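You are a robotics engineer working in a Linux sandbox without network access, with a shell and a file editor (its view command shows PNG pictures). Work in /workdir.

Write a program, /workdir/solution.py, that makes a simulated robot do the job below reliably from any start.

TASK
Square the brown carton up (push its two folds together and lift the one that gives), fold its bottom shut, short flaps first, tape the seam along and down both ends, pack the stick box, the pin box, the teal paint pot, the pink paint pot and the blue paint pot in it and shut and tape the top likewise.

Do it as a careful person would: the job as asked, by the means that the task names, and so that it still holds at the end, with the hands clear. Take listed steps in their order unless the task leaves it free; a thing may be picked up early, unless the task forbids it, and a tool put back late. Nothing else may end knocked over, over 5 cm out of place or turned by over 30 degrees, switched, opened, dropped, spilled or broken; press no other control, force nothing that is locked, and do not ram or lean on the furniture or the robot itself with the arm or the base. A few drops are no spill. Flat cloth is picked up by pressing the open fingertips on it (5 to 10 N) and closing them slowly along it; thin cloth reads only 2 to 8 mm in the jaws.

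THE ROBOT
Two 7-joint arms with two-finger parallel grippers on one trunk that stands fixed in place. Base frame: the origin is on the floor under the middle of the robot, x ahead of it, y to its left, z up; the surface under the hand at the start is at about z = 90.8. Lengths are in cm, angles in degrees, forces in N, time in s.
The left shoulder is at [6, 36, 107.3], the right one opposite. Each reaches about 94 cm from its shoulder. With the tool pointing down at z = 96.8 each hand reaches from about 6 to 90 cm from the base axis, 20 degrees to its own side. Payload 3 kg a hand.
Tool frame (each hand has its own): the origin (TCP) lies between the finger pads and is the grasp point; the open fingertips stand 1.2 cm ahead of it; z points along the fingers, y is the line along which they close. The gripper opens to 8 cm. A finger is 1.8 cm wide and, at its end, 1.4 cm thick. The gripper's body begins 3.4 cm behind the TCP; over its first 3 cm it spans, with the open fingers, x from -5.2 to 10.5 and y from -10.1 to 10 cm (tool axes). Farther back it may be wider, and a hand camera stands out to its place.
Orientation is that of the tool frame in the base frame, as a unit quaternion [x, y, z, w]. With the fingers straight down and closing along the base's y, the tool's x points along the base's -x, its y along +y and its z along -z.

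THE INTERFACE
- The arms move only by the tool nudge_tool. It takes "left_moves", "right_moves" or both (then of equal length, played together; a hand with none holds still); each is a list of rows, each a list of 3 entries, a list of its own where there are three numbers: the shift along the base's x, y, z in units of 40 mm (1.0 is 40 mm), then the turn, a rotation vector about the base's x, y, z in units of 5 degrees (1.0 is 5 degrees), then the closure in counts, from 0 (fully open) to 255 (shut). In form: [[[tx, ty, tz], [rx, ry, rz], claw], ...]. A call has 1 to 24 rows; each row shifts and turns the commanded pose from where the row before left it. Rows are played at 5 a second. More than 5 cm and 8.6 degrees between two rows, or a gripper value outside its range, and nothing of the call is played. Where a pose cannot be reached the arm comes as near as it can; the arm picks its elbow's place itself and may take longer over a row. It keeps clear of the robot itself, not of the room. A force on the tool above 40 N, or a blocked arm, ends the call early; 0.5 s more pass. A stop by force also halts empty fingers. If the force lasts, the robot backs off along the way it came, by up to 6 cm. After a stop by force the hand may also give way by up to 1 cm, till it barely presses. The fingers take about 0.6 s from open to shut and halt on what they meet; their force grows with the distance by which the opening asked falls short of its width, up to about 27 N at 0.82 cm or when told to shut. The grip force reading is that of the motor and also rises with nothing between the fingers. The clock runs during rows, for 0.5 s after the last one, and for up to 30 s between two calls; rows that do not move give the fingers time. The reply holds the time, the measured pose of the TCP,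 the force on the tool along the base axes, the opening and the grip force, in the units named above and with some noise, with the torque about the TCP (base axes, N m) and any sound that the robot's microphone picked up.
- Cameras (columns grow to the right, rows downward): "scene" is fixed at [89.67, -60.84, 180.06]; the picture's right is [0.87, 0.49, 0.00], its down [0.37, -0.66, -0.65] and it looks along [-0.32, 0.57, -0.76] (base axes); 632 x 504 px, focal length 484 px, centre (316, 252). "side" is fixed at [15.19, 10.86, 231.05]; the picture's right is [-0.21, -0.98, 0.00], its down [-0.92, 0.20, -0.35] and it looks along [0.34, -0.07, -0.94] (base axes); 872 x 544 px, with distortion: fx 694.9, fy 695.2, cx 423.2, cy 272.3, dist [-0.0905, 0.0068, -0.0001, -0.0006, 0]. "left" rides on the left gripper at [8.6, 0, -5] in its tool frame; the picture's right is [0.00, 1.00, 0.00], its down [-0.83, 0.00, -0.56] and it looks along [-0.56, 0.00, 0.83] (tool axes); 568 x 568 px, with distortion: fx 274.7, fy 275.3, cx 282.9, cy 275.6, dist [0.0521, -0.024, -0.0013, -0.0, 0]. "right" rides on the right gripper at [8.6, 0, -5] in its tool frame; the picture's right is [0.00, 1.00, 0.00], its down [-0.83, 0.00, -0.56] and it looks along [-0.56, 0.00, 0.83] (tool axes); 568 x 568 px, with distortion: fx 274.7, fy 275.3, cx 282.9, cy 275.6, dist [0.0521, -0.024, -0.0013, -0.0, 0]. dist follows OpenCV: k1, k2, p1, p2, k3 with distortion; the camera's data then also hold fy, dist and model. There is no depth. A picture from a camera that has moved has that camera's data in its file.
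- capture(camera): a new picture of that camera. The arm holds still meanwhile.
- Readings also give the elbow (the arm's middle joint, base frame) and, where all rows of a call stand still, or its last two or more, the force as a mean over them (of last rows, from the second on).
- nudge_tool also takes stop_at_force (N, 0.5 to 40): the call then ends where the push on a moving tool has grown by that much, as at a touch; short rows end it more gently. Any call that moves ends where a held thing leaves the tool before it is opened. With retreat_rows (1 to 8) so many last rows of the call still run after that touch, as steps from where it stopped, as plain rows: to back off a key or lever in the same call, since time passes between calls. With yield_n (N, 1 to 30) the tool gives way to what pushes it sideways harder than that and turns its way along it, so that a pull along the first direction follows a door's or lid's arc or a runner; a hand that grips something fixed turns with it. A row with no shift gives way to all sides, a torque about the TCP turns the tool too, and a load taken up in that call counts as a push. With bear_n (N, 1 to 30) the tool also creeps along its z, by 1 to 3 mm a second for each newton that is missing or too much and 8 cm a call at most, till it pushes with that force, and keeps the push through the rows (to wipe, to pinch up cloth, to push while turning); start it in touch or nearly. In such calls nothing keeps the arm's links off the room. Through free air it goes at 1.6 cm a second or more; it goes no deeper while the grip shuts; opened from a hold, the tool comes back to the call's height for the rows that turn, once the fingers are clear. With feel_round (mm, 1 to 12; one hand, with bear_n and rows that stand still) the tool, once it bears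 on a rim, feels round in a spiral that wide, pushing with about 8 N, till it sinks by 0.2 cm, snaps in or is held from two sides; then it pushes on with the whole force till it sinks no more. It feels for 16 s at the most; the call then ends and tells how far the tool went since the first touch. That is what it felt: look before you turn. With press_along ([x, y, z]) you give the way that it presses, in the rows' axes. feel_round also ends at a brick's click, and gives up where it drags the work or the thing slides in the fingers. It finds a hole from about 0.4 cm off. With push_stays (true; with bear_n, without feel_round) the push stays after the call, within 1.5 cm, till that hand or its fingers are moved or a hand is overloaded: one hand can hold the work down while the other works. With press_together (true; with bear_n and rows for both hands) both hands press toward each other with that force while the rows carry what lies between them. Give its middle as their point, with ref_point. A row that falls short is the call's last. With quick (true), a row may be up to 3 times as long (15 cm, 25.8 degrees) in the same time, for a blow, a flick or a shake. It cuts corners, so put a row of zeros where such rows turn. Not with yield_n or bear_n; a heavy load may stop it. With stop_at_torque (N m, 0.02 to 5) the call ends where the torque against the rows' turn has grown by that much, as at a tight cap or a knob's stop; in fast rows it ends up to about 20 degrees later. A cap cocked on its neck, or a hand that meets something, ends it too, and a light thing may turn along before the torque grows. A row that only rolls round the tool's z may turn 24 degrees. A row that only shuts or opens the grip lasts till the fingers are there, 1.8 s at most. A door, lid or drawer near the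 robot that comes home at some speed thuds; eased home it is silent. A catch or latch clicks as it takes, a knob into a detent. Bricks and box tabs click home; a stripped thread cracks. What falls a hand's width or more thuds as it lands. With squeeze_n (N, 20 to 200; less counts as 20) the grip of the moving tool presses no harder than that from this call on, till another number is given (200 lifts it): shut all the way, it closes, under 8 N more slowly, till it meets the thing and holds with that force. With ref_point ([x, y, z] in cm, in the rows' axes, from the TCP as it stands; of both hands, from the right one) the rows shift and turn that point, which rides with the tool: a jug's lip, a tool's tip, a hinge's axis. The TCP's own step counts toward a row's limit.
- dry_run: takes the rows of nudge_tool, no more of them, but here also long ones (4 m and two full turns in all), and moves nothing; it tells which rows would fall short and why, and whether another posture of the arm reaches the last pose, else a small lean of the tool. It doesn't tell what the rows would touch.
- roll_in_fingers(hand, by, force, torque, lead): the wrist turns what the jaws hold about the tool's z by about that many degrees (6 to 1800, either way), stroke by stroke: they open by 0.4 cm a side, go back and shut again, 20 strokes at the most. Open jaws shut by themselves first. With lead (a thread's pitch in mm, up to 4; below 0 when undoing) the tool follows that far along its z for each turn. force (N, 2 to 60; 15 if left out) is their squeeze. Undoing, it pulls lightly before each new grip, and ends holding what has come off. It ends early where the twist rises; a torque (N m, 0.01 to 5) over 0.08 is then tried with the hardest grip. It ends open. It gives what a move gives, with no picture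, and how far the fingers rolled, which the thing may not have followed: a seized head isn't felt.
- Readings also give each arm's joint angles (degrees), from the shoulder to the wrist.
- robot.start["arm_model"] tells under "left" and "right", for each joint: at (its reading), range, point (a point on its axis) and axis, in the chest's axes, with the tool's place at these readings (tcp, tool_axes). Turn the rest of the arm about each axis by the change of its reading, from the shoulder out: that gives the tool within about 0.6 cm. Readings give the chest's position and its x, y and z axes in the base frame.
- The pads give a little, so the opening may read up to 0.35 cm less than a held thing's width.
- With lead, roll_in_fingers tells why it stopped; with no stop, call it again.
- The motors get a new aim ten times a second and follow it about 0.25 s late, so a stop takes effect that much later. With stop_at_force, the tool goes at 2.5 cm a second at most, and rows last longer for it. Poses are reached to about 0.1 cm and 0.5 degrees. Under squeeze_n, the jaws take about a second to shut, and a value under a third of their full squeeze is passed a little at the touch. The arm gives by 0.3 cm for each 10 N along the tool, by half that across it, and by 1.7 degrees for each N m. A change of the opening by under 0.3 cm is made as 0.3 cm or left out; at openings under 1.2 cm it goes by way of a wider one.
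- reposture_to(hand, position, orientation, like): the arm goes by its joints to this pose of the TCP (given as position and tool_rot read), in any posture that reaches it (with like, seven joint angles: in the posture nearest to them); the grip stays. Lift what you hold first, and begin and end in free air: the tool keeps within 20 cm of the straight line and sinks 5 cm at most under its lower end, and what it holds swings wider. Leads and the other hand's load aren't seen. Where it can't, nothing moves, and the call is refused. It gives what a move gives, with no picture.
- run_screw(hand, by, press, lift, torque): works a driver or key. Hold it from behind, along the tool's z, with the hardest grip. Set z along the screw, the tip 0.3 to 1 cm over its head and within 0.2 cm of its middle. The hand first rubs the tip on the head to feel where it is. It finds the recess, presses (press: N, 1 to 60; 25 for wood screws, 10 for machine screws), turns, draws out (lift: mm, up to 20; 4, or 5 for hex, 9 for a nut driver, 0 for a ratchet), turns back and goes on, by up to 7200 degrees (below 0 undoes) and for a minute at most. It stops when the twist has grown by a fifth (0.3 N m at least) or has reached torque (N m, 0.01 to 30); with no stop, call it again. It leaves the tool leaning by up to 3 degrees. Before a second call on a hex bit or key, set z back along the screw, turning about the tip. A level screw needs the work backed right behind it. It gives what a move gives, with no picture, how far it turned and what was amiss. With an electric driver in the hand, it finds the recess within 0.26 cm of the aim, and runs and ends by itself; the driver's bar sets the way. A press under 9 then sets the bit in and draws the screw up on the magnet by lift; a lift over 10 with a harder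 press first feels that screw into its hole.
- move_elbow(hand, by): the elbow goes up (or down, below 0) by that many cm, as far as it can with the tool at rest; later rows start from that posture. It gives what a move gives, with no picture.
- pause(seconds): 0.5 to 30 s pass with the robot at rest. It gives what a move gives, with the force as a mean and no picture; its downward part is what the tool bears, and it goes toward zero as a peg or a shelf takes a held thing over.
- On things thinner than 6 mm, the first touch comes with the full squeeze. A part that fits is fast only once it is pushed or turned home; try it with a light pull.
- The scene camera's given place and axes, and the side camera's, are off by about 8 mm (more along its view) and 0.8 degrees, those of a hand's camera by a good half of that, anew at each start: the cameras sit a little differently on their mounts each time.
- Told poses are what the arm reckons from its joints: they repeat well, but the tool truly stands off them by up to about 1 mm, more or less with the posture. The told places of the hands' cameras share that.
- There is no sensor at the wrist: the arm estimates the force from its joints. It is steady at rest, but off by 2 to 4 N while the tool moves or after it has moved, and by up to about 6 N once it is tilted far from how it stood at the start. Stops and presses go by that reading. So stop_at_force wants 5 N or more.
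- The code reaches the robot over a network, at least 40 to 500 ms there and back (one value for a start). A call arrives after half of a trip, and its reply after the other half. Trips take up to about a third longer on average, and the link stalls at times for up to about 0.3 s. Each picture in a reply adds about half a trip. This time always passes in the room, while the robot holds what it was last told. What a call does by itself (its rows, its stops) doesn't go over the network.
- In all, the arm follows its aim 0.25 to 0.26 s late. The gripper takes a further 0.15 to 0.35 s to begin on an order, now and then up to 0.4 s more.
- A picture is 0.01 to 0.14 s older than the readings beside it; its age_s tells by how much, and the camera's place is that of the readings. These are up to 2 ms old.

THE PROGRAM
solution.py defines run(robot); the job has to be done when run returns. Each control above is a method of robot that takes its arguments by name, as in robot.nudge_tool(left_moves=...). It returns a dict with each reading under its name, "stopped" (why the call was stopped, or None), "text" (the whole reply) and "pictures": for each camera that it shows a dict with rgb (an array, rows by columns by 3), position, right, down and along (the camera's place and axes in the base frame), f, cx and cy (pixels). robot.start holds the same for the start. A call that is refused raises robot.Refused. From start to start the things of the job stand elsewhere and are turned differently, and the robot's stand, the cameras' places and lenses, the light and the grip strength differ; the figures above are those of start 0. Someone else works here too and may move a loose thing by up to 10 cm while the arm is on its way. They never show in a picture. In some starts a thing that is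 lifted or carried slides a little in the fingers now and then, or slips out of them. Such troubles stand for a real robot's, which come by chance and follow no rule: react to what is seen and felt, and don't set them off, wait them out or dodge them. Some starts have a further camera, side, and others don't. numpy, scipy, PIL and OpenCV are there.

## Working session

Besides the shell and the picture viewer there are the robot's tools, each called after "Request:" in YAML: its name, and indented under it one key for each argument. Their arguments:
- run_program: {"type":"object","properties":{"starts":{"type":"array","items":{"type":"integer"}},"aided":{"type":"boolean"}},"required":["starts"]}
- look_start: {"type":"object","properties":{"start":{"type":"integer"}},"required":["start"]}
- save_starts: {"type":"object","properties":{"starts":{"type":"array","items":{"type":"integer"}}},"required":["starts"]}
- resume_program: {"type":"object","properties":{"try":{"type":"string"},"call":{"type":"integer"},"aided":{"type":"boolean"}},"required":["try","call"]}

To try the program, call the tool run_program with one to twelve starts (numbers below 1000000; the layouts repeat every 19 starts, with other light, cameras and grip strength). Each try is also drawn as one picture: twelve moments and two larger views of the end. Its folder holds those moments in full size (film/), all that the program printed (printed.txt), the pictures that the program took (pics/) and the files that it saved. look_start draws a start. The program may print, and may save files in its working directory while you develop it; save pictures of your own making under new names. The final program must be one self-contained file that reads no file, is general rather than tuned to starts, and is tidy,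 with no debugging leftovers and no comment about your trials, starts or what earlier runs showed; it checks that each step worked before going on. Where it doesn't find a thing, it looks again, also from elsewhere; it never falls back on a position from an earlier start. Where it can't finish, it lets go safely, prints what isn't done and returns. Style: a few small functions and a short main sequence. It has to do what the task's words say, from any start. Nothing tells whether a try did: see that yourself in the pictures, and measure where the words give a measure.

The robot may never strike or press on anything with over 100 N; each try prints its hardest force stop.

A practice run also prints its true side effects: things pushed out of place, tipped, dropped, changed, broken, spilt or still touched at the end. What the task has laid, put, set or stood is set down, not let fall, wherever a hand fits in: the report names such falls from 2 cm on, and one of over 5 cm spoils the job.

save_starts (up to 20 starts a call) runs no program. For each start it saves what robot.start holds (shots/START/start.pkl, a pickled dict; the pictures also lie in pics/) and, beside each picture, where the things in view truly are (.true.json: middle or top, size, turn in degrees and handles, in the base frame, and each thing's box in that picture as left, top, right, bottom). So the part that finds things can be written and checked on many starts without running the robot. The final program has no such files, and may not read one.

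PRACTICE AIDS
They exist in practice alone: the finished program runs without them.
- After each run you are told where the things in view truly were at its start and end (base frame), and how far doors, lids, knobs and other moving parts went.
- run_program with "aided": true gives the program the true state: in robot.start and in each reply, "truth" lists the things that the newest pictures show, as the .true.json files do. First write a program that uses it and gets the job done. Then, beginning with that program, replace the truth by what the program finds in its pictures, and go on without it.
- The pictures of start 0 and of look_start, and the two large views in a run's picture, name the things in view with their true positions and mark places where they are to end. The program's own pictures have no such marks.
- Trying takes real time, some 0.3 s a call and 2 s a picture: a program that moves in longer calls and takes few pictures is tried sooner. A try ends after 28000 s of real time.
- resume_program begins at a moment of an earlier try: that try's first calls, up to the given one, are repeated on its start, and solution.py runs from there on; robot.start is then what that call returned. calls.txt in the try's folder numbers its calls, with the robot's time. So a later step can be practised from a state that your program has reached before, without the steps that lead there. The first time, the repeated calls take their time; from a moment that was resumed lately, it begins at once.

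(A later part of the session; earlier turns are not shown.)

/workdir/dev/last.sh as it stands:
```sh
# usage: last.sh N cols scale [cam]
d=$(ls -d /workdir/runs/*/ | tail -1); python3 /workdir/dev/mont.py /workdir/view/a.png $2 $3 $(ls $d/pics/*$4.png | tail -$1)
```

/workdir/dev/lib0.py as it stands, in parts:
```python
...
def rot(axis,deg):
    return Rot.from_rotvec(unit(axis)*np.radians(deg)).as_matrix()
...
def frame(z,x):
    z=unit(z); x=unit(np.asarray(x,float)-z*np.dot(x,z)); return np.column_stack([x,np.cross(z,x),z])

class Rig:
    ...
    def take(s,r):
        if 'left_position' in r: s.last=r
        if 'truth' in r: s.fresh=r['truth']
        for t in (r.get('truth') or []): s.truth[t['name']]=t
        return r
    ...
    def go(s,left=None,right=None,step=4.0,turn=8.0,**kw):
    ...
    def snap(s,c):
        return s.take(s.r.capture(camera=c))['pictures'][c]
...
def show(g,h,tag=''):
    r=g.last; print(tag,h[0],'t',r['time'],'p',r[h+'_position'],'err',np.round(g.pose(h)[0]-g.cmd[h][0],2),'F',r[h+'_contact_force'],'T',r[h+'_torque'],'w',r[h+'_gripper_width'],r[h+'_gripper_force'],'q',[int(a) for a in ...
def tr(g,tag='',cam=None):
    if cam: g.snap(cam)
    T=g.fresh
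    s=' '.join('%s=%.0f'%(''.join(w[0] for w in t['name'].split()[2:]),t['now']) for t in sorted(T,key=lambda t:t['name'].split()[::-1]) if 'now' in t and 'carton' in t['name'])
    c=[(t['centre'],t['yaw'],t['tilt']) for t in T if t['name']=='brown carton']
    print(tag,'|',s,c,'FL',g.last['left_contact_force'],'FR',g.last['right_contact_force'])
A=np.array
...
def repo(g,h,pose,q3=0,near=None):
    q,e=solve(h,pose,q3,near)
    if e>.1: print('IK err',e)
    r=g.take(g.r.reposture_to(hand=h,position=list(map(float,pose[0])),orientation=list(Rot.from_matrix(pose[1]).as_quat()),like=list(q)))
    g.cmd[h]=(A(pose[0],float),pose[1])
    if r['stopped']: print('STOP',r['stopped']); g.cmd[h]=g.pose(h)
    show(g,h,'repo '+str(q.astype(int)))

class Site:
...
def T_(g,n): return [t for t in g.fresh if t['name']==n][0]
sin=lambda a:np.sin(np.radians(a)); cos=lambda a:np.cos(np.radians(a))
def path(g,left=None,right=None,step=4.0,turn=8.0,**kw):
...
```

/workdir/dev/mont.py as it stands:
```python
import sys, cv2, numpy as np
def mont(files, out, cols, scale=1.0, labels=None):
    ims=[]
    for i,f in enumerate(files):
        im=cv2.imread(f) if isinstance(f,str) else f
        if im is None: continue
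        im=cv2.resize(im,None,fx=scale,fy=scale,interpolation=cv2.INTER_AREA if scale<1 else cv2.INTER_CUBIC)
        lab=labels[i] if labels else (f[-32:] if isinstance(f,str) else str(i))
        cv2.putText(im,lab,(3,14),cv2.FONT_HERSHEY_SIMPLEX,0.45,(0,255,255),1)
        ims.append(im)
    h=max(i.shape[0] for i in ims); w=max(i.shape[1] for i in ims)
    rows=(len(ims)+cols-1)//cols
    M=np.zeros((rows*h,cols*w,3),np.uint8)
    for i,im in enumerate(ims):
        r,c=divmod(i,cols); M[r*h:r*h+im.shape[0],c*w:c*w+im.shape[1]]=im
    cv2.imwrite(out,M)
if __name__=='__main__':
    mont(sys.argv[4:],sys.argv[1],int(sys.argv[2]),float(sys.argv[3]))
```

```bash
cd /workdir
cat > dev/t.py <<'E'
def run(robot):
    g=Rig(robot)
    S=Site([71.5,-10.2,92],0)
    H=frame(X,Z); D=frame(-Z,X)
    def hold(f,x,y,up,d=0):
        R=rot(Y,f); c=A([x,y,13.55*sin(f)+8.85*cos(f)+up])
        return [S(c+R@[-11,s*(12*cos(d)+.2),1.15+s*12*sin(d)],R@H) for s in(1,-1)]
    def both(L,**kw): path(g,left=[a[0] for a in L],right=[a[1] for a in L],**kw)
    both([hold(0,0,0,2)],step=1)
    both([hold(f,-f/60*6,f/60*8,2+f/60*5) for f in range(10,61,10)],step=2,turn=5)
    both([hold(60,-6,8,7,d) for d in range(6,43,6)],step=1.5); tr(g,'over'); show(g,'left'); show(g,'right')
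    both([hold(60,-6,8,7,d) for d in range(36,-1,-6)],step=1.5)
    both([hold(90,-6,8,1)],step=2,turn=5)
    both([hold(90,-6,8,0)],step=.3); tr(g,'down')
    path(g,left=[g.cmd['left']+(0,)]*6,right=[g.cmd['right']+(0,)]*6); tr(g,'open')
    S=Site([65.5,-2.2,92],0)
    def end(y,z,t=15): return [S([-1,s*y,18.25+z],rot(X,-s*t)@D,0,tip=[0,s*4.7,.5]) for s in(1,-1)]
    def arc(a,r): return end(12-r*sin(a)+1.2*cos(a),r*cos(a)+1.2*sin(a))
    both([end(7.5,11,0),end(15,11),end(15,6)]); tr(g,'ready')
    for As in ((0,15,30),(45,60,75,90),(100,110),(120,130)):
        both([arc(a,np.interp(a,[30,70],[6,4])) for a in As],step=1); tr(g,As[-1])
        if As[-1] in(30,90): both([arc(a,np.interp(a,[30,70],[6,4])) for a in range(As[-1]-15,As[-1]-61,-15)],step=1); tr(g,'back')
    g.snap('scene')
    both([arc(a,4) for a in (110,90,70,50)],step=1); tr(g,'back')
    both([end(15,11)]); tr(g,'off'); g.snap('right'); g.snap('left')
E
cat dev/lib0.py dev/t.py > solution.py
```

```text
(no output)
```

Request:
resume_program:
  try: "018_start6"
  call: 35
  aided: true

```text
start 6: the program ran to its end; ended at 99 s after 19 calls; force stops 1, the hardest at 48 N; side effects: none; picture: runs/020_start6/film.png
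truly, at the start (base frame, cm): brown carton middle [71.6, -4.2, 92.2], turned -90.0 degrees; stick box middle [86.7, 21.0, 93.4], turned 1.0 degrees; brown carton inside top [67.1, -4.2, 100.8], turned -90.0 degrees; pin box middle [69.1, 33.3, 93.8], turned -5.0 degrees; teal paint pot middle [91.1, 13.1, 94.0], turned -58.0 degrees; pink paint pot middle [90.3, 0.0, 94.0], turned -87.0 degrees; blue paint pot middle [55.0, -49.4, 94.0], turned 129.0 degrees; brown carton right bottom flap middle [62.6, -24.7, 92.5], turned to -0.0 degrees (shut 90.0, open 0.0); brown carton back bottom flap middle [62.2, -21.2, 93.2], turned to 0.0 degrees (shut 90.0, open 0.0); brown carton right wall middle [71.6, -24.8, 92.5], turned to 2.0 degrees (shut 90.0, open 0.0); brown carton back wall middle [71.6, -21.2, 93.2], turned to 178.0 degrees (shut 90.0, open 0.0); brown carton right top flap middle [80.6, -24.7, 92.5], turned to -0.0 degrees (shut 90.0, open 0.0); brown carton back top flap middle [80.9, -21.2, 93.2], turned to 0.0 degrees (shut 90.0, open 0.0); blue tape gun middle [76.9, -47.7, 94.9], turned 8.0 degrees; brown carton front bottom flap middle [62.2, -4.2, 92.2], turned to 0.0 degrees (shut 90.0, open 0.0); brown carton left bottom flap middle [62.6, -0.7, 92.9], turned to 0.0 degrees (shut 90.0, open 0.0)
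truly, at the end (base frame, cm): brown carton middle [55.9, -2.4, 105.6], turned -85.0 degrees; stick box middle [86.7, 21.0, 93.4], turned 1.0 degrees; brown carton inside top [64.5, -1.7, 110.1], turned -85.0 degrees; pin box middle [69.1, 33.3, 93.8], turned -5.0 degrees; teal paint pot middle [91.1, 13.1, 94.0], turned -58.0 degrees; pink paint pot middle [90.3, 0.0, 94.0], turned -87.0 degrees; blue paint pot middle [55.0, -49.4, 94.0], turned 129.0 degrees; brown carton left bottom flap middle [63.7, 6.7, 113.0], turned to 52.3 degrees (shut 90.0, open 0.0); brown carton right bottom flap middle [65.4, -10.7, 112.9], turned to 52.7 degrees (shut 90.0, open 0.0); brown carton left wall middle [63.6, 10.1, 105.6], turned to 87.4 degrees (shut 90.0, open 0.0); brown carton right wall middle [65.6, -14.2, 105.6], turned to 87.4 degrees (shut 90.0, open 0.0); brown carton back bottom flap middle [73.4, -1.7, 115.0], turned to -1.4 degrees (shut 90.0, open 0.0); brown carton front bottom flap middle [55.8, -2.4, 115.0], turned to -1.5 degrees (shut 90.0, open 0.0); brown carton left top flap middle [63.6, 10.1, 96.7], turned to 0.0 degrees (shut 90.0, open 0.0); brown carton right top flap middle [65.5, -14.2, 96.7], turned to -0.0 degrees (shut 90.0, open 0.0); brown carton back wall middle [73.3, -1.7, 105.6], turned to 92.6 degrees (shut 90.0, open 0.0)
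truly, parts that move: brown carton right bottom flap turns from 90 (shut) to 0 (open) degrees: -0 at the start, -0.5 to 74.7 on the way, 52.7 at the end; brown carton back bottom flap turns from 90 (shut) to 0 (open) degrees: 0 at the start, -8.8 to 0 on the way, -1.4 at the end; brown carton right wall turns from 90 (shut) to 0 (open) degrees: 2 at the start, 2 to 131.6 on the way, 87.4 at the end; brown carton back wall turns from 90 (shut) to 0 (open) degrees: 178 at the start, 48.4 to 178 on the way, 92.6 at the end; brown carton right top flap turns from 90 (shut) to 0 (open) degrees: -0 at the start, -0 to -0 on the way, -0 at the end; brown carton back top flap turns from 90 (shut) to 0 (open) degrees: 0 at the start, 0 to 0 on the way, 0 at the end; brown carton front bottom flap turns from 90 (shut) to 0 (open) degrees: 0 at the start, -9.3 to 0 on the way, -1.5 at the end; brown carton left bottom flap turns from 90 (shut) to 0 (open) degrees: 0 at the start, -0.6 to 75.3 on the way, 52.3 at the end
over | bbf=0 fbf=0 lbf=-1 rbf=1 ltf=0 rtf=-0 bw=48 lw=132 rw=132 [([57.9, -2.1, 110.9], -127.0, 69)] FL [-0.8, 2.2, -1.2] FR [1.2, -2.4, -1.5]
 l t 68.8 p [67.98, 6.88, 129.32] err [ 0.03 -0.04  0.04] F [-0.8, 2.2, -1.2] T [0.07, 0.2, -0.5] w 0.32 27.9 q [40, 8, -12, 85, -13, 60, -148]
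 r t 68.8 p [54.04, -11.36, 121.33] err [-0.   -0.04  0.08] F [1.2, -2.4, -1.5] T [0.16, -0.33, 0.1] w 0.35 27.6 q [32, -18, -1, 126, -21, 47, -138]
down | bbf=0 fbf=0 lbf=-0 rbf=-0 ltf=0 rtf=-0 bw=90 lw=90 rw=90 [([56.7, -2.2, 105.9], -90.0, 91)] FL [0.7, -0.5, 3.6] FR [0.8, 1.0, 1.3]
open | bbf=0 fbf=0 lbf=-0 rbf=-0 ltf=0 rtf=-0 bw=94 lw=86 rw=86 [([55.7, -2.3, 105.6], -86.0, 90)] FL [0.8, -0.6, 0.9] FR [1.3, 0.4, -2.2]
ready | bbf=0 fbf=0 lbf=-0 rbf=-0 ltf=0 rtf=-0 bw=94 lw=86 rw=86 [([55.7, -2.3, 105.6], -86.0, 90)] FL [0.1, -0.4, 0.4] FR [1.0, -0.3, -1.0]
30 | bbf=-2 fbf=-2 lbf=28 rbf=28 ltf=0 rtf=-0 bw=98 lw=82 rw=82 [([55.8, -1.7, 105.9], -86.0, 90)] FL [0.3, 8.1, -0.4] FR [0.3, -8.2, -1.8]
back | bbf=-1 fbf=-1 lbf=11 rbf=11 ltf=0 rtf=-0 bw=99 lw=81 rw=81 [([55.8, -1.6, 105.6], -86.0, 90)] FL [0.5, -1.4, 0.6] FR [0.9, -2.6, -0.8]
90 | bbf=-9 fbf=-8 lbf=69 rbf=69 ltf=0 rtf=-0 bw=95 lw=85 rw=85 [([55.9, -2.2, 105.6], -85.0, 90)] FL [0.8, 6.6, 18.2] FR [-0.6, -4.6, 16.3]
back | bbf=-2 fbf=-2 lbf=34 rbf=34 ltf=0 rtf=-0 bw=95 lw=85 rw=85 [([55.8, -2.0, 105.6], -86.0, 90)] FL [0.0, -0.2, 0.2] FR [0.6, -0.5, -1.1]
110 | bbf=-9 fbf=-9 lbf=75 rbf=75 ltf=0 rtf=-0 bw=94 lw=86 rw=86 [([55.9, -2.1, 105.6], -86.0, 90)] FL [2.5, 6.3, 30.8] FR [0.5, -6.2, 30.7]
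STOP stopped in row 2 (right hand): the force on the tool passed its limit at 48 N (the readings are from after the stop); the commanded pose is now the measured one []
130 | bbf=-1 fbf=-1 lbf=75 rbf=74 ltf=0 rtf=-0 bw=93 lw=87 rw=87 [([56.1, -2.3, 105.6], -86.0, 90)] FL [1.1, 2.2, 5.6] FR [1.6, -3.1, 2.9]
back | bbf=-1 fbf=-2 lbf=56 rbf=53 ltf=0 rtf=-0 bw=93 lw=87 rw=87 [([55.9, -2.4, 105.6], -85.0, 90)] FL [0.4, -0.3, 0.8] FR [0.7, -0.1, -0.9]
off | bbf=-1 fbf=-2 lbf=52 rbf=53 ltf=0 rtf=-0 bw=93 lw=87 rw=87 [([55.9, -2.4, 105.6], -85.0, 90)] FL [0.7, -0.4, -0.2] FR [0.8, -0.5, -2.6]
```

```bash
cd /workdir; head -5 runs/020*/printed.txt; sh dev/last.sh 3 3 .75
```

```text
over | bbf=0 fbf=0 lbf=-1 rbf=1 ltf=0 rtf=-0 bw=48 lw=132 rw=132 [([57.9, -2.1, 110.9], -127.0, 69)] FL [-0.8, 2.2, -1.2] FR [1.2, -2.4, -1.5]
 l t 68.8 p [67.98, 6.88, 129.32] err [ 0.03 -0.04  0.04] F [-0.8, 2.2, -1.2] T [0.07, 0.2, -0.5] w 0.32 27.9 q [40, 8, -12, 85, -13, 60, -148]
 r t 68.8 p [54.04, -11.36, 121.33] err [-0.   -0.04  0.08] F [1.2, -2.4, -1.5] T [0.16, -0.33, 0.1] w 0.35 27.6 q [32, -18, -1, 126, -21, 47, -138]
down | bbf=0 fbf=0 lbf=-0 rbf=-0 ltf=0 rtf=-0 bw=90 lw=90 rw=90 [([56.7, -2.2, 105.9], -90.0, 91)] FL [0.7, -0.5, 3.6] FR [0.8, 1.0, 1.3]
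open | bbf=0 fbf=0 lbf=-0 rbf=-0 ltf=0 rtf=-0 bw=94 lw=86 rw=86 [([55.7, -2.3, 105.6], -86.0, 90)] FL [0.8, -0.6, 0.9] FR [1.3, 0.4, -2.2]
```

View /workdir/view/a.png

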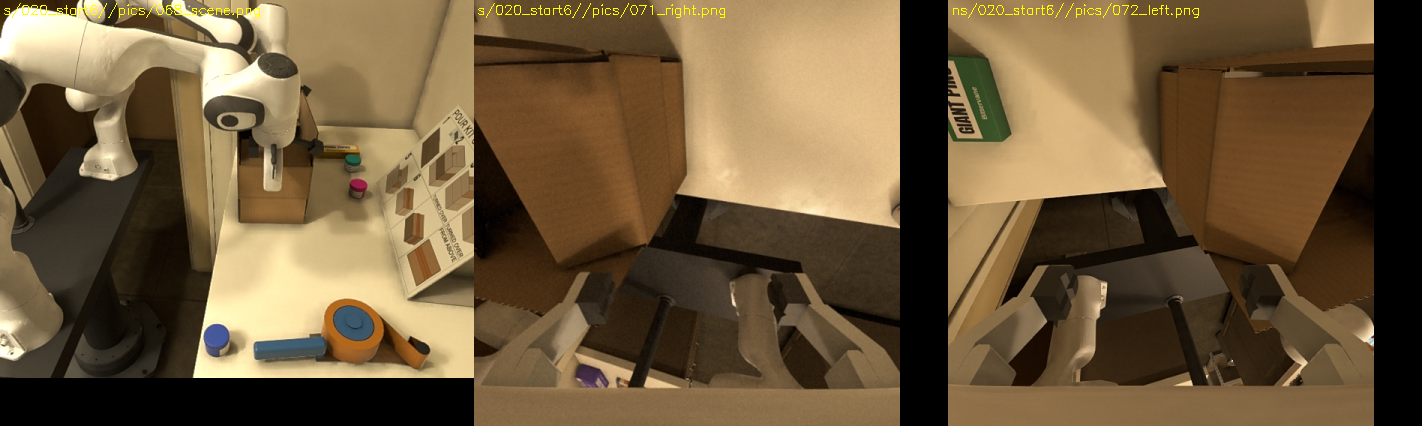

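```bash
cd /workdir; cp dev/t.py dev/t_stand.py; sed -n 36,46p runs/020*/calls.txt
cat > dev/t.py <<'E'
def run(robot):
    g=Rig(robot)
    D=frame(-Z,X)
    def both(L,**kw): path(g,left=[a[0] for a in L],right=[a[1] for a in L],**kw)
    S=Site([64.5,-1.7,92],4)
    def end(y,z,t=15,d=0): return [S([-1+s*d,s*y,18.25+z],rot(X,-s*t)@D,0,tip=[0,s*4.7,.5]) for s in(1,-1)]
    def arc(a,r=5,d=0): return end(12-r*sin(a)+1.2*cos(a),r*cos(a)+1.2*sin(a),15,d)
    def P(tag):
        r=g.last; print(tag,r['time'],[T_(g,'brown carton '+n)['now'] for n in('left bottom flap','right bottom flap','back wall')],r['left_contact_force'],r['right_contact_force'])
    both([arc(-10)]); P('0')
    for a in (0,5,10,15,20,30):
        both([arc(a)],step=.3); P(a)
    both([arc(30,d=.8)],step=.3); P('shear')
    for s in (3,10,20):
        g.take(robot.pause(seconds=s)); P('wait')
    for a in (20,10,0):
        both([arc(a,d=.8)],step=.3); P(a)
    both([arc(0)])
    for a in (30,40,50,60,70):
        both([arc(a,d=.8*(a>30))],step=.3); P(a)
    for s in (3,10,20):
        g.take(robot.pause(seconds=s)); P('wait')
    for a in (60,50,40,30,20):
        both([arc(a,d=.8)],step=.3); P(a)
E
cat dev/lib0.py dev/t.py > solution.py
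```

```text
36 62.9 s nudge_tool
37 66.7 s nudge_tool
38 68.8 s nudge_tool
39 71.0 s nudge_tool
40 73.1 s nudge_tool
41 74.7 s nudge_tool
42 77.9 s nudge_tool
43 79.9 s nudge_tool
44 81.9 s nudge_tool
45 84.4 s nudge_tool
46 87.8 s nudge_tool
```

Request:
resume_program:
  try: "020_start6"
  call: 43
  aided: true

```text
start 6: the program ran to its end; ended at 182 s after 28 calls; force stops 0; side effects: none; picture: runs/021_start6/film.png
truly, at the start (base frame, cm): brown carton middle [71.6, -4.2, 92.2], turned -90.0 degrees; stick box middle [86.7, 21.0, 93.4], turned 1.0 degrees; brown carton inside top [67.1, -4.2, 100.8], turned -90.0 degrees; pin box middle [69.1, 33.3, 93.8], turned -5.0 degrees; teal paint pot middle [91.1, 13.1, 94.0], turned -58.0 degrees; pink paint pot middle [90.3, 0.0, 94.0], turned -87.0 degrees; blue paint pot middle [55.0, -49.4, 94.0], turned 129.0 degrees; brown carton right bottom flap middle [62.6, -24.7, 92.5], turned to -0.0 degrees (shut 90.0, open 0.0); brown carton back bottom flap middle [62.2, -21.2, 93.2], turned to 0.0 degrees (shut 90.0, open 0.0); brown carton right wall middle [71.6, -24.8, 92.5], turned to 2.0 degrees (shut 90.0, open 0.0); brown carton back wall middle [71.6, -21.2, 93.2], turned to 178.0 degrees (shut 90.0, open 0.0); brown carton right top flap middle [80.6, -24.7, 92.5], turned to -0.0 degrees (shut 90.0, open 0.0); brown carton back top flap middle [80.9, -21.2, 93.2], turned to 0.0 degrees (shut 90.0, open 0.0); blue tape gun middle [76.9, -47.7, 94.9], turned 8.0 degrees; brown carton front bottom flap middle [62.2, -4.2, 92.2], turned to 0.0 degrees (shut 90.0, open 0.0); brown carton left bottom flap middle [62.6, -0.7, 92.9], turned to 0.0 degrees (shut 90.0, open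 0.0)
truly, at the end (base frame, cm): brown carton middle [56.1, -1.0, 105.6], turned -96.0 degrees; stick box middle [86.7, 21.0, 93.4], turned 1.0 degrees; brown carton inside top [64.7, -1.9, 110.1], turned -96.0 degrees; pin box middle [69.1, 33.3, 93.8], turned -5.0 degrees; teal paint pot middle [91.1, 13.1, 94.0], turned -58.0 degrees; pink paint pot middle [90.3, 0.0, 94.0], turned -87.0 degrees; blue paint pot middle [55.0, -49.4, 94.0], turned 129.0 degrees; brown carton right bottom flap middle [63.7, -11.5, 113.8], turned to 35.5 degrees (shut 90.0, open 0.0); brown carton left bottom flap middle [65.8, 7.7, 113.8], turned to 36.2 degrees (shut 90.0, open 0.0); brown carton right wall middle [63.5, -14.0, 105.6], turned to 89.9 degrees (shut 90.0, open 0.0); brown carton left wall middle [66.0, 10.2, 105.6], turned to 89.9 degrees (shut 90.0, open 0.0); brown carton front bottom flap middle [56.0, -0.9, 115.0], turned to -1.5 degrees (shut 90.0, open 0.0); brown carton back bottom flap middle [73.5, -2.8, 115.0], turned to -1.5 degrees (shut 90.0, open 0.0); brown carton right top flap middle [63.5, -14.0, 96.7], turned to -0.0 degrees (shut 90.0, open 0.0); brown carton left top flap middle [66.0, 10.2, 96.7], turned to 0.0 degrees (shut 90.0, open 0.0); brown carton back wall middle [73.4, -2.8, 105.6], turned to 90.1 degrees (shut 90.0, open 0.0)
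truly, parts that move: brown carton right bottom flap turns from 90 (shut) to 0 (open) degrees: -0 at the start, -0.2 to 62.3 on the way, 35.5 at the end; brown carton back bottom flap turns from 90 (shut) to 0 (open) degrees: 0 at the start, -9.7 to 0 on the way, -1.5 at the end; brown carton right wall turns from 90 (shut) to 0 (open) degrees: 2 at the start, 2 to 131.5 on the way, 89.9 at the end; brown carton back wall turns from 90 (shut) to 0 (open) degrees: 178 at the start, 48.5 to 178 on the way, 90.1 at the end; brown carton right top flap turns from 90 (shut) to 0 (open) degrees: -0 at the start, -0 to -0 on the way, -0 at the end; brown carton back top flap turns from 90 (shut) to 0 (open) degrees: 0 at the start, 0 to 0 on the way, 0 at the end; brown carton front bottom flap turns from 90 (shut) to 0 (open) degrees: 0 at the start, -9 to 0 on the way, -1.5 at the end; brown carton left bottom flap turns from 90 (shut) to 0 (open) degrees: 0 at the start, -1.1 to 63.5 on the way, 36.2 at the end
0 81.5 [-0.1, -0.2, 92.8] [0.7, 0.5, 0.6] [0.5, -0.2, -0.9]
0 82.9 [2.2, 2.4, 94.8] [1.1, 1.4, -0.5] [1.8, -2.4, -3.3]
5 84.1 [5.2, 5.7, 93.1] [-0.3, 3.5, -1.0] [1.3, -5.0, -1.8]
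10 85.3 [8.5, 8.6, 88.9] [-0.1, 4.6, -0.8] [1.3, -5.9, -2.2]
15 86.5 [12.9, 12.8, 88.4] [0.5, 5.0, -1.4] [1.2, -7.5, -1.3]
20 87.6 [17.6, 17.0, 88.0] [0.2, 8.0, -0.1] [1.0, -9.1, -2.3]
30 89.0 [29.8, 29.1, 87.4] [-1.0, 8.8, 0.2] [1.1, -8.1, -2.3]
shear 90.4 [30.2, 29.5, 85.0] [-0.6, 6.2, -0.5] [1.9, -7.8, -1.6]
wait 94.2 [30.2, 29.5, 85.0] [-0.8, 6.2, -0.4] [1.8, -7.7, -1.3]
wait 104.9 [30.2, 29.5, 85.0] [-0.7, 6.2, -0.5] [1.8, -7.6, -1.5]
wait 125.7 [30.2, 29.5, 85.0] [-0.7, 6.0, -0.5] [1.8, -7.4, -1.2]
20 127.1 [22.2, 21.9, 85.2] [0.7, 1.8, -1.5] [-0.3, -2.0, -1.2]
10 128.4 [15.3, 14.8, 90.0] [0.8, -0.8, -1.1] [0.6, -0.1, -2.5]
0 129.9 [15.3, 14.8, 90.0] [0.9, -0.9, 0.5] [1.1, 0.5, -1.8]
30 133.4 [29.0, 28.3, 84.5] [0.9, 7.4, -0.5] [2.3, -8.7, -1.4]
40 135.2 [36.9, 36.4, 81.6] [0.8, 10.8, -0.3] [1.0, -12.2, -1.7]
50 136.6 [45.9, 44.9, 82.1] [0.6, 12.5, -0.3] [1.7, -14.0, -0.8]
60 137.9 [53.1, 52.3, 82.3] [-0.7, 13.4, 2.4] [2.4, -13.8, 0.7]
70 139.3 [59.9, 58.5, 82.6] [-3.5, 17.1, 6.4] [3.2, -15.6, 4.7]
wait 143.2 [60.5, 59.1, 82.7] [-2.0, 15.5, 5.0] [3.4, -14.8, 4.4]
wait 153.9 [61.8, 60.4, 83.0] [-1.9, 13.0, 4.7] [3.3, -14.3, 3.3]
wait 174.6 [63.5, 62.3, 83.6] [-1.6, 9.6, 4.0] [3.2, -11.1, 2.6]
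60 176.1 [60.5, 59.2, 86.3] [-0.1, -0.2, 1.2] [2.1, -2.1, -2.9]
50 177.4 [52.0, 50.0, 86.4] [1.3, -1.1, 1.6] [1.1, -0.2, 0.6]
40 178.8 [43.0, 40.7, 86.8] [0.8, 0.0, 1.2] [1.8, -1.7, -1.2]
30 180.2 [36.2, 35.5, 90.1] [0.8, -1.8, -1.2] [0.3, -1.3, -1.1]
20 181.6 [36.2, 35.5, 90.1] [0.6, -1.3, 0.6] [1.4, 0.9, -1.8]
```

```bash
cd /workdir
cat > dev/t.py <<'E'
def run(robot):
    g=Rig(robot)
    S=Site([71.5,-10.2,92],0)
    H=frame(X,Z); D=frame(-Z,X)
    def P(tag):
        r=g.last; print(tag,r['time'],[t['now'] for n in('left bottom flap','right bottom flap','back bottom flap','right wall') for t in g.fresh if n in t['name']],T_(g,'brown carton')['centre'],T_(g,'brown carton')['yaw'],r['left_contact_force'],r['right_contact_force'])
    def hold(f,x,y,up,d=0):
        R=rot(Y,f); c=A([x,y,13.55*sin(f)+8.85*cos(f)+up])
        return [S(c+R@[-11,s*(12*cos(d)+.2),1.15+s*12*sin(d)],R@H) for s in(1,-1)]
    def both(L,**kw): path(g,left=[a[0] for a in L],right=[a[1] for a in L],**kw)
    both([hold(0,0,0,2)],step=1)
    both([hold(f,-f/60*6,f/60*8,2+f/60*5) for f in range(10,61,10)],step=2,turn=5)
    both([hold(60,-6,8,7,d) for d in range(9,46,6)],step=1.5); P('over')
    both([hold(60,-6,8,7,d) for d in range(36,-1,-6)],step=1.5)
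    both([hold(89,-4,8,1)],step=2,turn=5)
    both([hold(89,-4,8,-.2)],step=.3); P('down')
    path(g,left=[g.cmd['left']+(0,)]*6,right=[g.cmd['right']+(0,)]*6); P('open')
    a,b=[A(T_(g,'brown carton %s bottom flap'%n)['centre']) for n in('left','right')]
    S=Site([*(a+b)[:2]/2,92],np.degrees(np.arctan2(b[0]-a[0],a[1]-b[1]))); print(S.o,S.yaw)
    def end(y,z,t=15): return [S([0,s*y,18.25+z],rot(X,-s*t)@D,0,tip=[0,s*4.7,.5]) for s in(1,-1)]
    def arc(a): r=np.interp(a,[30,70],[6,4]); return end(12-r*sin(a)+1.2*cos(a),r*cos(a)+1.2*sin(a))
    both([end(7.5,11,0),end(15,11),end(15,6)]); P('ready')
    for a in (0,15,30,45,60,75,85,95,105,115,125,135):
        both([arc(a)],step=.5); P(a)
        if g.last['left_contact_force'][2]>25: break
    for a in range(a-10,50,-10):
        both([arc(a)],step=.5); P(a)
    both([end(15,11)]); P('off'); g.snap('right'); g.snap('left')
E
cat dev/lib0.py dev/t.py > solution.py
```

```text
(no output)
```

Request:
resume_program:
  try: "018_start6"
  call: 35
  aided: true

```text
start 6: the program ran to its end; ended at 109 s after 31 calls; force stops 0; side effects: none; picture: runs/022_start6/film.png
truly, at the start (base frame, cm): brown carton middle [71.6, -4.2, 92.2], turned -90.0 degrees; stick box middle [86.7, 21.0, 93.4], turned 1.0 degrees; brown carton inside top [67.1, -4.2, 100.8], turned -90.0 degrees; pin box middle [69.1, 33.3, 93.8], turned -5.0 degrees; teal paint pot middle [91.1, 13.1, 94.0], turned -58.0 degrees; pink paint pot middle [90.3, 0.0, 94.0], turned -87.0 degrees; blue paint pot middle [55.0, -49.4, 94.0], turned 129.0 degrees; brown carton right bottom flap middle [62.6, -24.7, 92.5], turned to -0.0 degrees (shut 90.0, open 0.0); brown carton back bottom flap middle [62.2, -21.2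, 93.2], turned to 0.0 degrees (shut 90.0, open 0.0); brown carton right wall middle [71.6, -24.8, 92.5], turned to 2.0 degrees (shut 90.0, open 0.0); brown carton back wall middle [71.6, -21.2, 93.2], turned to 178.0 degrees (shut 90.0, open 0.0); brown carton right top flap middle [80.6, -24.7, 92.5], turned to -0.0 degrees (shut 90.0, open 0.0); brown carton back top flap middle [80.9, -21.2, 93.2], turned to 0.0 degrees (shut 90.0, open 0.0); blue tape gun middle [76.9, -47.7, 94.9], turned 8.0 degrees; brown carton front bottom flap middle [62.2, -4.2, 92.2], turned to 0.0 degrees (shut 90.0, open 0.0); brown carton left bottom flap middle [62.6, -0.7, 92.9], turned to 0.0 degrees (shut 90.0, open 0.0)
truly, at the end (base frame, cm): brown carton middle [58.4, -2.4, 105.6], turned -88.0 degrees; stick box middle [86.7, 21.0, 93.4], turned 1.0 degrees; brown carton inside top [67.1, -2.2, 110.1], turned -88.0 degrees; pin box middle [69.1, 33.3, 93.8], turned -5.0 degrees; teal paint pot middle [91.1, 13.1, 94.0], turned -58.0 degrees; pink paint pot middle [90.3, 0.0, 94.0], turned -87.0 degrees; blue paint pot middle [55.0, -49.4, 94.0], turned 129.0 degrees; brown carton right bottom flap middle [67.4, -10.5, 112.0], turned to 67.1 degrees (shut 90.0, open 0.0); brown carton left bottom flap middle [66.8, 5.8, 111.9], turned to 68.7 degrees (shut 90.0, open 0.0); brown carton left wall middle [66.8, 9.8, 105.6], turned to 88.8 degrees (shut 90.0, open 0.0); brown carton right wall middle [67.4, -14.5, 105.6], turned to 88.8 degrees (shut 90.0, open 0.0); brown carton back bottom flap middle [75.8, -2.3, 115.0], turned to 0.0 degrees (shut 90.0, open 0.0); brown carton front bottom flap middle [58.4, -2.4, 115.0], turned to 0.0 degrees (shut 90.0, open 0.0); brown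 carton left top flap middle [66.8, 9.8, 96.7], turned to 0.0 degrees (shut 90.0, open 0.0); brown carton right top flap middle [67.4, -14.5, 96.7], turned to -0.0 degrees (shut 90.0, open 0.0); brown carton back wall middle [75.8, -2.3, 105.6], turned to 91.2 degrees (shut 90.0, open 0.0)
truly, parts that move: brown carton right bottom flap turns from 90 (shut) to 0 (open) degrees: -0 at the start, -0.4 to 127.1 on the way, 67.1 at the end; brown carton back bottom flap turns from 90 (shut) to 0 (open) degrees: 0 at the start, 0 to 0 on the way, 0 at the end; brown carton right wall turns from 90 (shut) to 0 (open) degrees: 2 at the start, 2 to 134.2 on the way, 88.8 at the end; brown carton back wall turns from 90 (shut) to 0 (open) degrees: 178 at the start, 45.8 to 178 on the way, 91.2 at the end; brown carton right top flap turns from 90 (shut) to 0 (open) degrees: -0 at the start, -0 to -0 on the way, -0 at the end; brown carton back top flap turns from 90 (shut) to 0 (open) degrees: 0 at the start, 0 to 0 on the way, 0 at the end; brown carton front bottom flap turns from 90 (shut) to 0 (open) degrees: 0 at the start, 0 to 0 on the way, 0 at the end; brown carton left bottom flap turns from 90 (shut) to 0 (open) degrees: 0 at the start, -0.9 to 130.4 on the way, 68.7 at the end
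over 69.3 [-0.9, 1.5, 0.0, 134.2] [57.8, -2.0, 110.9] -130.0 [-0.9, 1.6, -1.6] [1.7, -2.3, -2.1]
down 75.3 [-0.5, -0.3, 0.0, 89.7] [58.7, -2.3, 105.7] -90.0 [1.4, -2.8, 2.6] [0.4, 1.1, 2.3]
open 78.8 [-0.5, -0.1, 0.0, 88.3] [58.4, -2.3, 105.6] -88.0 [0.4, -1.4, -0.8] [0.8, -0.3, -1.3]
[67.05 -2.25 92.  ] 1.6365770416167247
ready 80.9 [-0.5, -0.1, 0.0, 88.3] [58.4, -2.3, 105.6] -88.0 [-0.3, 0.0, 0.9] [-0.2, -1.6, -1.0]
0 82.4 [0.5, 0.6, 0.0, 88.2] [58.4, -2.3, 105.6] -88.0 [1.0, 0.2, 0.6] [0.5, -0.7, -2.2]
15 84.0 [13.6, 13.7, 0.0, 88.2] [58.4, -2.2, 105.9] -88.0 [0.4, 6.2, -0.9] [1.3, -7.3, -2.0]
30 85.6 [29.4, 30.6, 0.0, 88.8] [58.5, -2.5, 106.1] -89.0 [-0.2, 6.9, -1.0] [1.4, -8.3, -1.3]
45 87.2 [41.9, 42.9, 0.0, 89.1] [58.5, -2.4, 105.6] -89.0 [0.4, 6.7, 1.9] [0.8, -6.1, 0.0]
60 88.6 [55.1, 55.9, 0.0, 89.0] [58.4, -2.4, 105.6] -89.0 [1.4, -0.5, 7.2] [0.4, -2.1, 4.3]
75 90.0 [67.2, 67.5, 0.0, 89.0] [58.4, -2.4, 105.6] -89.0 [1.2, -2.1, 6.7] [0.3, -0.1, 5.4]
85 91.2 [75.9, 75.7, 0.0, 89.0] [58.4, -2.4, 105.6] -89.0 [0.5, -0.3, 6.1] [2.3, -0.2, 4.8]
95 92.3 [87.4, 87.0, 0.0, 89.0] [58.4, -2.4, 105.6] -89.0 [-0.1, 0.8, 5.0] [1.8, -0.6, 4.4]
105 93.5 [98.0, 97.3, 0.0, 89.0] [58.4, -2.4, 105.6] -89.0 [0.3, 2.6, 6.0] [0.9, -3.6, 3.1]
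115 94.7 [107.9, 107.4, 0.0, 89.0] [58.4, -2.4, 105.6] -89.0 [0.8, 1.1, 5.4] [0.9, -3.6, 3.6]
125 95.9 [119.3, 116.8, 0.0, 89.0] [58.4, -2.4, 105.6] -89.0 [0.8, -0.6, 6.7] [1.3, -0.9, 3.2]
135 97.0 [130.4, 127.1, 0.0, 89.0] [58.4, -2.4, 105.6] -89.0 [1.5, -0.7, 5.3] [0.8, -0.4, 4.1]
125 98.2 [121.9, 118.7, 0.0, 89.0] [58.4, -2.4, 105.6] -89.0 [1.1, -1.9, 2.0] [1.1, 0.8, 0.1]
115 99.4 [113.3, 111.2, 0.0, 89.0] [58.4, -2.4, 105.6] -89.0 [1.4, -2.7, 2.3] [2.3, 2.2, -0.9]
105 100.6 [102.6, 101.8, 0.0, 88.8] [58.4, -2.4, 105.6] -88.0 [0.8, -0.9, 1.3] [0.9, 1.2, -1.0]
95 101.8 [93.4, 91.7, 0.0, 88.8] [58.4, -2.4, 105.6] -88.0 [2.2, -0.8, 1.6] [-0.4, 1.0, -1.0]
85 103.0 [81.7, 81.6, 0.0, 88.8] [58.4, -2.4, 105.6] -88.0 [1.3, -0.4, 1.0] [1.6, -0.5, -1.1]
75 104.3 [71.5, 71.5, 0.0, 88.8] [58.4, -2.4, 105.6] -88.0 [-0.1, 0.4, 0.2] [0.1, -0.9, -2.5]
65 105.4 [68.7, 67.1, 0.0, 88.8] [58.4, -2.4, 105.6] -88.0 [0.9, -0.8, -0.6] [0.5, -0.2, -1.2]
55 106.6 [68.7, 67.1, 0.0, 88.8] [58.4, -2.4, 105.6] -88.0 [1.6, -0.2, -0.7] [0.2, -0.3, -2.0]
off 108.1 [68.7, 67.1, 0.0, 88.8] [58.4, -2.4, 105.6] -88.0 [0.5, 0.4, -0.3] [0.7, -1.3, -1.6]
```

```bash
cd /workdir; cp dev/t.py dev/t_short.py; tail -3 runs/022*/calls.txt; sed -n '/^def run/,$p' runs/010_start6/solution.py | head -20
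cat > dev/t.py <<'E'
def P(g,tag):
    r=g.last; print(tag,r['time'],[t['now'] for n in('left bottom flap','right bottom flap','back bottom flap','front bottom flap','right wall') for t in g.fresh if n in t['name']],[(t['centre'],t['yaw']) for t in g.fresh if t['name']=='brown carton'],r['left_contact_force'],r['right_contact_force'])
def run(robot):
    g=Rig(robot)
    S=Site([67.1,-2.35,92+18.6],1.6)
    RL=rot(X,-25)@frame(-Z,Y); RR=rot(X,25)@frame(-Z,-Y)
    def arc(a,r=6.8): return 8.5-r*sin(a)+1.2*cos(a),r*cos(a)+1.2*sin(a)
    L=lambda x,z,y=4:S([x,y,z],RL,0,tip=[0,4.7,.5]); R=lambda x,z,y=-4:S([-x,y,z],RR,255,tip=[0,-.7,.5])
    repo(g,'left',L(11,13,8)[:2],-8); repo(g,'right',R(11,13,-8)[:2],0)
    path(g,left=[L(11,13),L(11,6.8)],right=[R(11,13),R(11,6.8)],step=1); P(g,'ready')
    for a in (0,5,10,15,20,30,40):
        g.go(left=L(*arc(a)),right=R(*arc(a)),step=.5); P(g,a)
        if abs(g.last['left_contact_force'][0])>25: break
    g.snap('left'); g.snap('scene')
    g.go(left=L(4.7,5),right=R(*arc(40)),step=.5); P(g,'')
    g.go(right=R(11,13,-15)); P(g,'')
    for z in (4,3,2,1.5,1.2,.9,.6):
        g.go(left=L(4.7,z),step=.5); P(g,z)
    g.snap('right'); show(g,'left')
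E
cat dev/lib0.py dev/t.py > solution.py
```

```text
64 108.1 s nudge_tool
65 108.3 s capture
66 108.7 s capture
def run(robot):
    g=Rig(robot)
    G=rot(Z,8); o=A([67.9,-50.7,94.9]); p=o+G@[4.5,0,0]
    g.go(right=(p+8*Z,G@DOWN,80)); g.go(right=(p,G@DOWN),step=2); g.go(right=(p+(p-g.pose('right')[0]),G@DOWN))
    g.take(robot.pause(seconds=1)); show(g,'right','before'); g.snap('right')
    grip(g,'right',255); show(g,'right'); thing(g,'gun')
    g.go(right=(p+6*Z,G@DOWN),step=1); g.take(robot.pause(seconds=1)); show(g,'right'); g.snap('scene'); g.snap('right'); thing(g,'gun')
    g.go(right=(A([65,-40,118]),DOWN),step=2); thing(g,'gun')
    V=rot(Y,90)@DOWN; print(V)
    g.snap('scene')
```

Request:
resume_program:
  try: "022_start6"
  call: 64
  aided: true

```text
start 6: the program ran to its end; ended at 142 s after 20 calls; force stops 6, the hardest at 50 N; side effects: kit carton back bottom is still touched; picture: runs/023_start6/film.png
truly, at the start (base frame, cm): brown carton middle [71.6, -4.2, 92.2], turned -90.0 degrees; stick box middle [86.7, 21.0, 93.4], turned 1.0 degrees; brown carton inside top [67.1, -4.2, 100.8], turned -90.0 degrees; pin box middle [69.1, 33.3, 93.8], turned -5.0 degrees; teal paint pot middle [91.1, 13.1, 94.0], turned -58.0 degrees; pink paint pot middle [90.3, 0.0, 94.0], turned -87.0 degrees; blue paint pot middle [55.0, -49.4, 94.0], turned 129.0 degrees; brown carton right bottom flap middle [62.6, -24.7, 92.5], turned to -0.0 degrees (shut 90.0, open 0.0); brown carton back bottom flap middle [62.2, -21.2, 93.2], turned to 0.0 degrees (shut 90.0, open 0.0); brown carton right wall middle [71.6, -24.8, 92.5], turned to 2.0 degrees (shut 90.0, open 0.0); brown carton back wall middle [71.6, -21.2, 93.2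], turned to 178.0 degrees (shut 90.0, open 0.0); brown carton right top flap middle [80.6, -24.7, 92.5], turned to -0.0 degrees (shut 90.0, open 0.0); brown carton back top flap middle [80.9, -21.2, 93.2], turned to 0.0 degrees (shut 90.0, open 0.0); blue tape gun middle [76.9, -47.7, 94.9], turned 8.0 degrees; brown carton front bottom flap middle [62.2, -4.2, 92.2], turned to 0.0 degrees (shut 90.0, open 0.0); brown carton left bottom flap middle [62.6, -0.7, 92.9], turned to 0.0 degrees (shut 90.0, open 0.0)
truly, at the end (base frame, cm): brown carton middle [54.9, -5.7, 105.7], turned -74.0 degrees; stick box middle [86.7, 21.0, 93.4], turned 1.0 degrees; brown carton inside top [63.3, -3.3, 110.1], turned -74.0 degrees; pin box middle [69.1, 33.3, 93.8], turned -5.0 degrees; teal paint pot middle [91.1, 13.1, 94.0], turned -58.0 degrees; pink paint pot middle [90.3, 0.0, 94.0], turned -87.0 degrees; blue paint pot middle [55.0, -49.4, 94.0], turned 129.0 degrees; brown carton back bottom flap middle [71.9, -1.5, 115.0], turned to -0.6 degrees (shut 90.0, open 0.0); brown carton left bottom flap middle [61.0, 4.2, 111.9], turned to 68.6 degrees (shut 90.0, open 0.0); brown carton back wall middle [71.8, -1.6, 105.6], turned to 92.2 degrees (shut 90.0, open 0.0); brown carton right bottom flap middle [65.8, -11.5, 112.0], turned to 66.9 degrees (shut 90.0, open 0.0); brown carton left wall middle [60.0, 8.1, 105.6], turned to 87.8 degrees (shut 90.0, open 0.0); brown carton front bottom flap middle [55.0, -5.7, 115.0], turned to 0.6 degrees (shut 90.0, open 0.0); brown carton right wall middle [66.7, -15.4, 105.6], turned to 87.8 degrees (shut 90.0, open 0.0); brown carton back top flap middle [72.4, -1.4, 96.3], turned to -8.1 degrees (shut 90.0, open 0.0); brown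 carton left top flap middle [60.0, 8.0, 96.6], turned to 0.6 degrees (shut 90.0, open 0.0)
truly, parts that move: brown carton right bottom flap turns from 90 (shut) to 0 (open) degrees: -0 at the start, -0.4 to 127.1 on the way, 66.9 at the end; brown carton back bottom flap turns from 90 (shut) to 0 (open) degrees: 0 at the start, -0.6 to 6.2 on the way, -0.6 at the end; brown carton right wall turns from 90 (shut) to 0 (open) degrees: 2 at the start, 2 to 134.2 on the way, 87.8 at the end; brown carton back wall turns from 90 (shut) to 0 (open) degrees: 178 at the start, 45.8 to 178 on the way, 92.2 at the end; brown carton right top flap turns from 90 (shut) to 0 (open) degrees: -0 at the start, -0 to -0 on the way, -0 at the end; brown carton back top flap turns from 90 (shut) to 0 (open) degrees: 0 at the start, -20.2 to 1.3 on the way, -8.1 at the end; brown carton front bottom flap turns from 90 (shut) to 0 (open) degrees: 0 at the start, 0 to 6.6 on the way, 0.6 at the end; brown carton left bottom flap turns from 90 (shut) to 0 (open) degrees: 0 at the start, -0.9 to 130.4 on the way, 68.6 at the end
20.3 [68.8, 67.1, 4.5, 4.9, 89.3] [([58.7, -2.7, 105.6], -86.0)] [3.4, 1.2, 0.4] [-1.8, -3.2, -1.8]
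10 121.5 [68.9, 67.2, 5.9, 6.3, 89.8] [([58.7, -2.9, 105.6], -85.0)] [10.3, 4.6, 0.9] [-9.8, -5.7, 0.3]
15 122.7 [69.0, 67.3, 6.0, 6.5, 89.8] [([58.7, -3.3, 105.6], -81.0)] [18.0, 11.0, -0.7] [-17.9, -12.6, 1.6]
20 123.9 [69.1, 67.4, 6.1, 6.6, 89.8] [([58.9, -3.6, 105.6], -78.0)] [26.6, 15.6, -1.5] [-25.8, -18.3, 5.6]
STOP stopped in row 3 (right hand): the force on the tool passed its limit at 45 N (the readings are from after the stop); the commanded pose is now the measured one []
 126.0 [69.1, 67.6, 6.0, 6.3, 89.8] [([59.5, -3.8, 105.7], -74.0)] [6.4, 4.2, -1.2] [-4.0, -4.4, -2.1]
 127.6 [68.8, 67.1, 1.3, 1.4, 88.1] [([58.8, -5.8, 105.6], -68.0)] [1.1, 0.8, -0.9] [1.8, 0.2, -1.2]
4 130.6 [68.7, 67.0, 2.8, 1.3, 88.6] [([55.6, -7.2, 105.5], -69.0)] [3.0, 7.7, 21.7] [2.2, -0.6, -1.5]
3 131.7 [68.7, 67.0, 0.7, 1.3, 88.1] [([54.9, -7.4, 105.6], -69.0)] [-1.3, 5.8, 32.7] [2.0, -0.7, -1.7]
STOP stopped in row 2 (left hand): the force on the tool passed its limit at 47 N (the readings are from after the stop); the commanded pose is now the measured one []
2 132.9 [68.6, 67.0, 0.8, 1.2, 88.0] [([55.2, -7.1, 105.6], -69.0)] [0.2, 0.9, 8.0] [2.2, -1.2, -1.2]
STOP stopped in row 7 (left hand): the force on the tool passed its limit at 47 N (the readings are from after the stop); the commanded pose is now the measured one []
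1.5 135.0 [68.6, 67.0, -0.5, 1.0, 87.9] [([55.4, -7.0, 105.6], -69.0)] [1.0, -1.3, 9.4] [1.0, -1.2, -1.3]
STOP stopped in row 7 (left hand): the force on the tool passed its limit at 46 N (the readings are from after the stop); the commanded pose is now the measured one []
1.2 137.2 [68.6, 66.9, -0.4, 0.8, 87.8] [([55.4, -6.8, 105.6], -70.0)] [1.5, -1.0, 9.9] [1.1, -1.8, -1.9]
STOP stopped in row 8 (left hand): the force on the tool passed its limit at 47 N (the readings are from after the stop); the commanded pose is now the measured one []
0.9 139.4 [68.6, 66.9, -0.1, 0.7, 87.8] [([55.3, -6.3, 105.7], -72.0)] [0.6, -2.8, 8.1] [1.8, -1.6, -0.8]
STOP stopped in row 7 (left hand): the force on the tool passed its limit at 50 N (the readings are from after the stop); the commanded pose is now the measured one []
0.6 141.5 [68.6, 66.9, -0.6, 0.6, 87.8] [([54.9, -5.7, 105.6], -74.0)] [0.3, -2.4, 5.9] [1.5, -1.6, -1.0]
 l t 141.5 p [67.45, 1.87, 116.34] err [0. 0. 0.] F [0.3, -2.4, 5.9] T [0.08, -0.11, -0.28] w 8.0 0.0 q [28, 17, -4, 87, 22, 62, -74]
```

```bash
cd /workdir; sh dev/last.sh 3 3 .75
```

```text
(no output)
```

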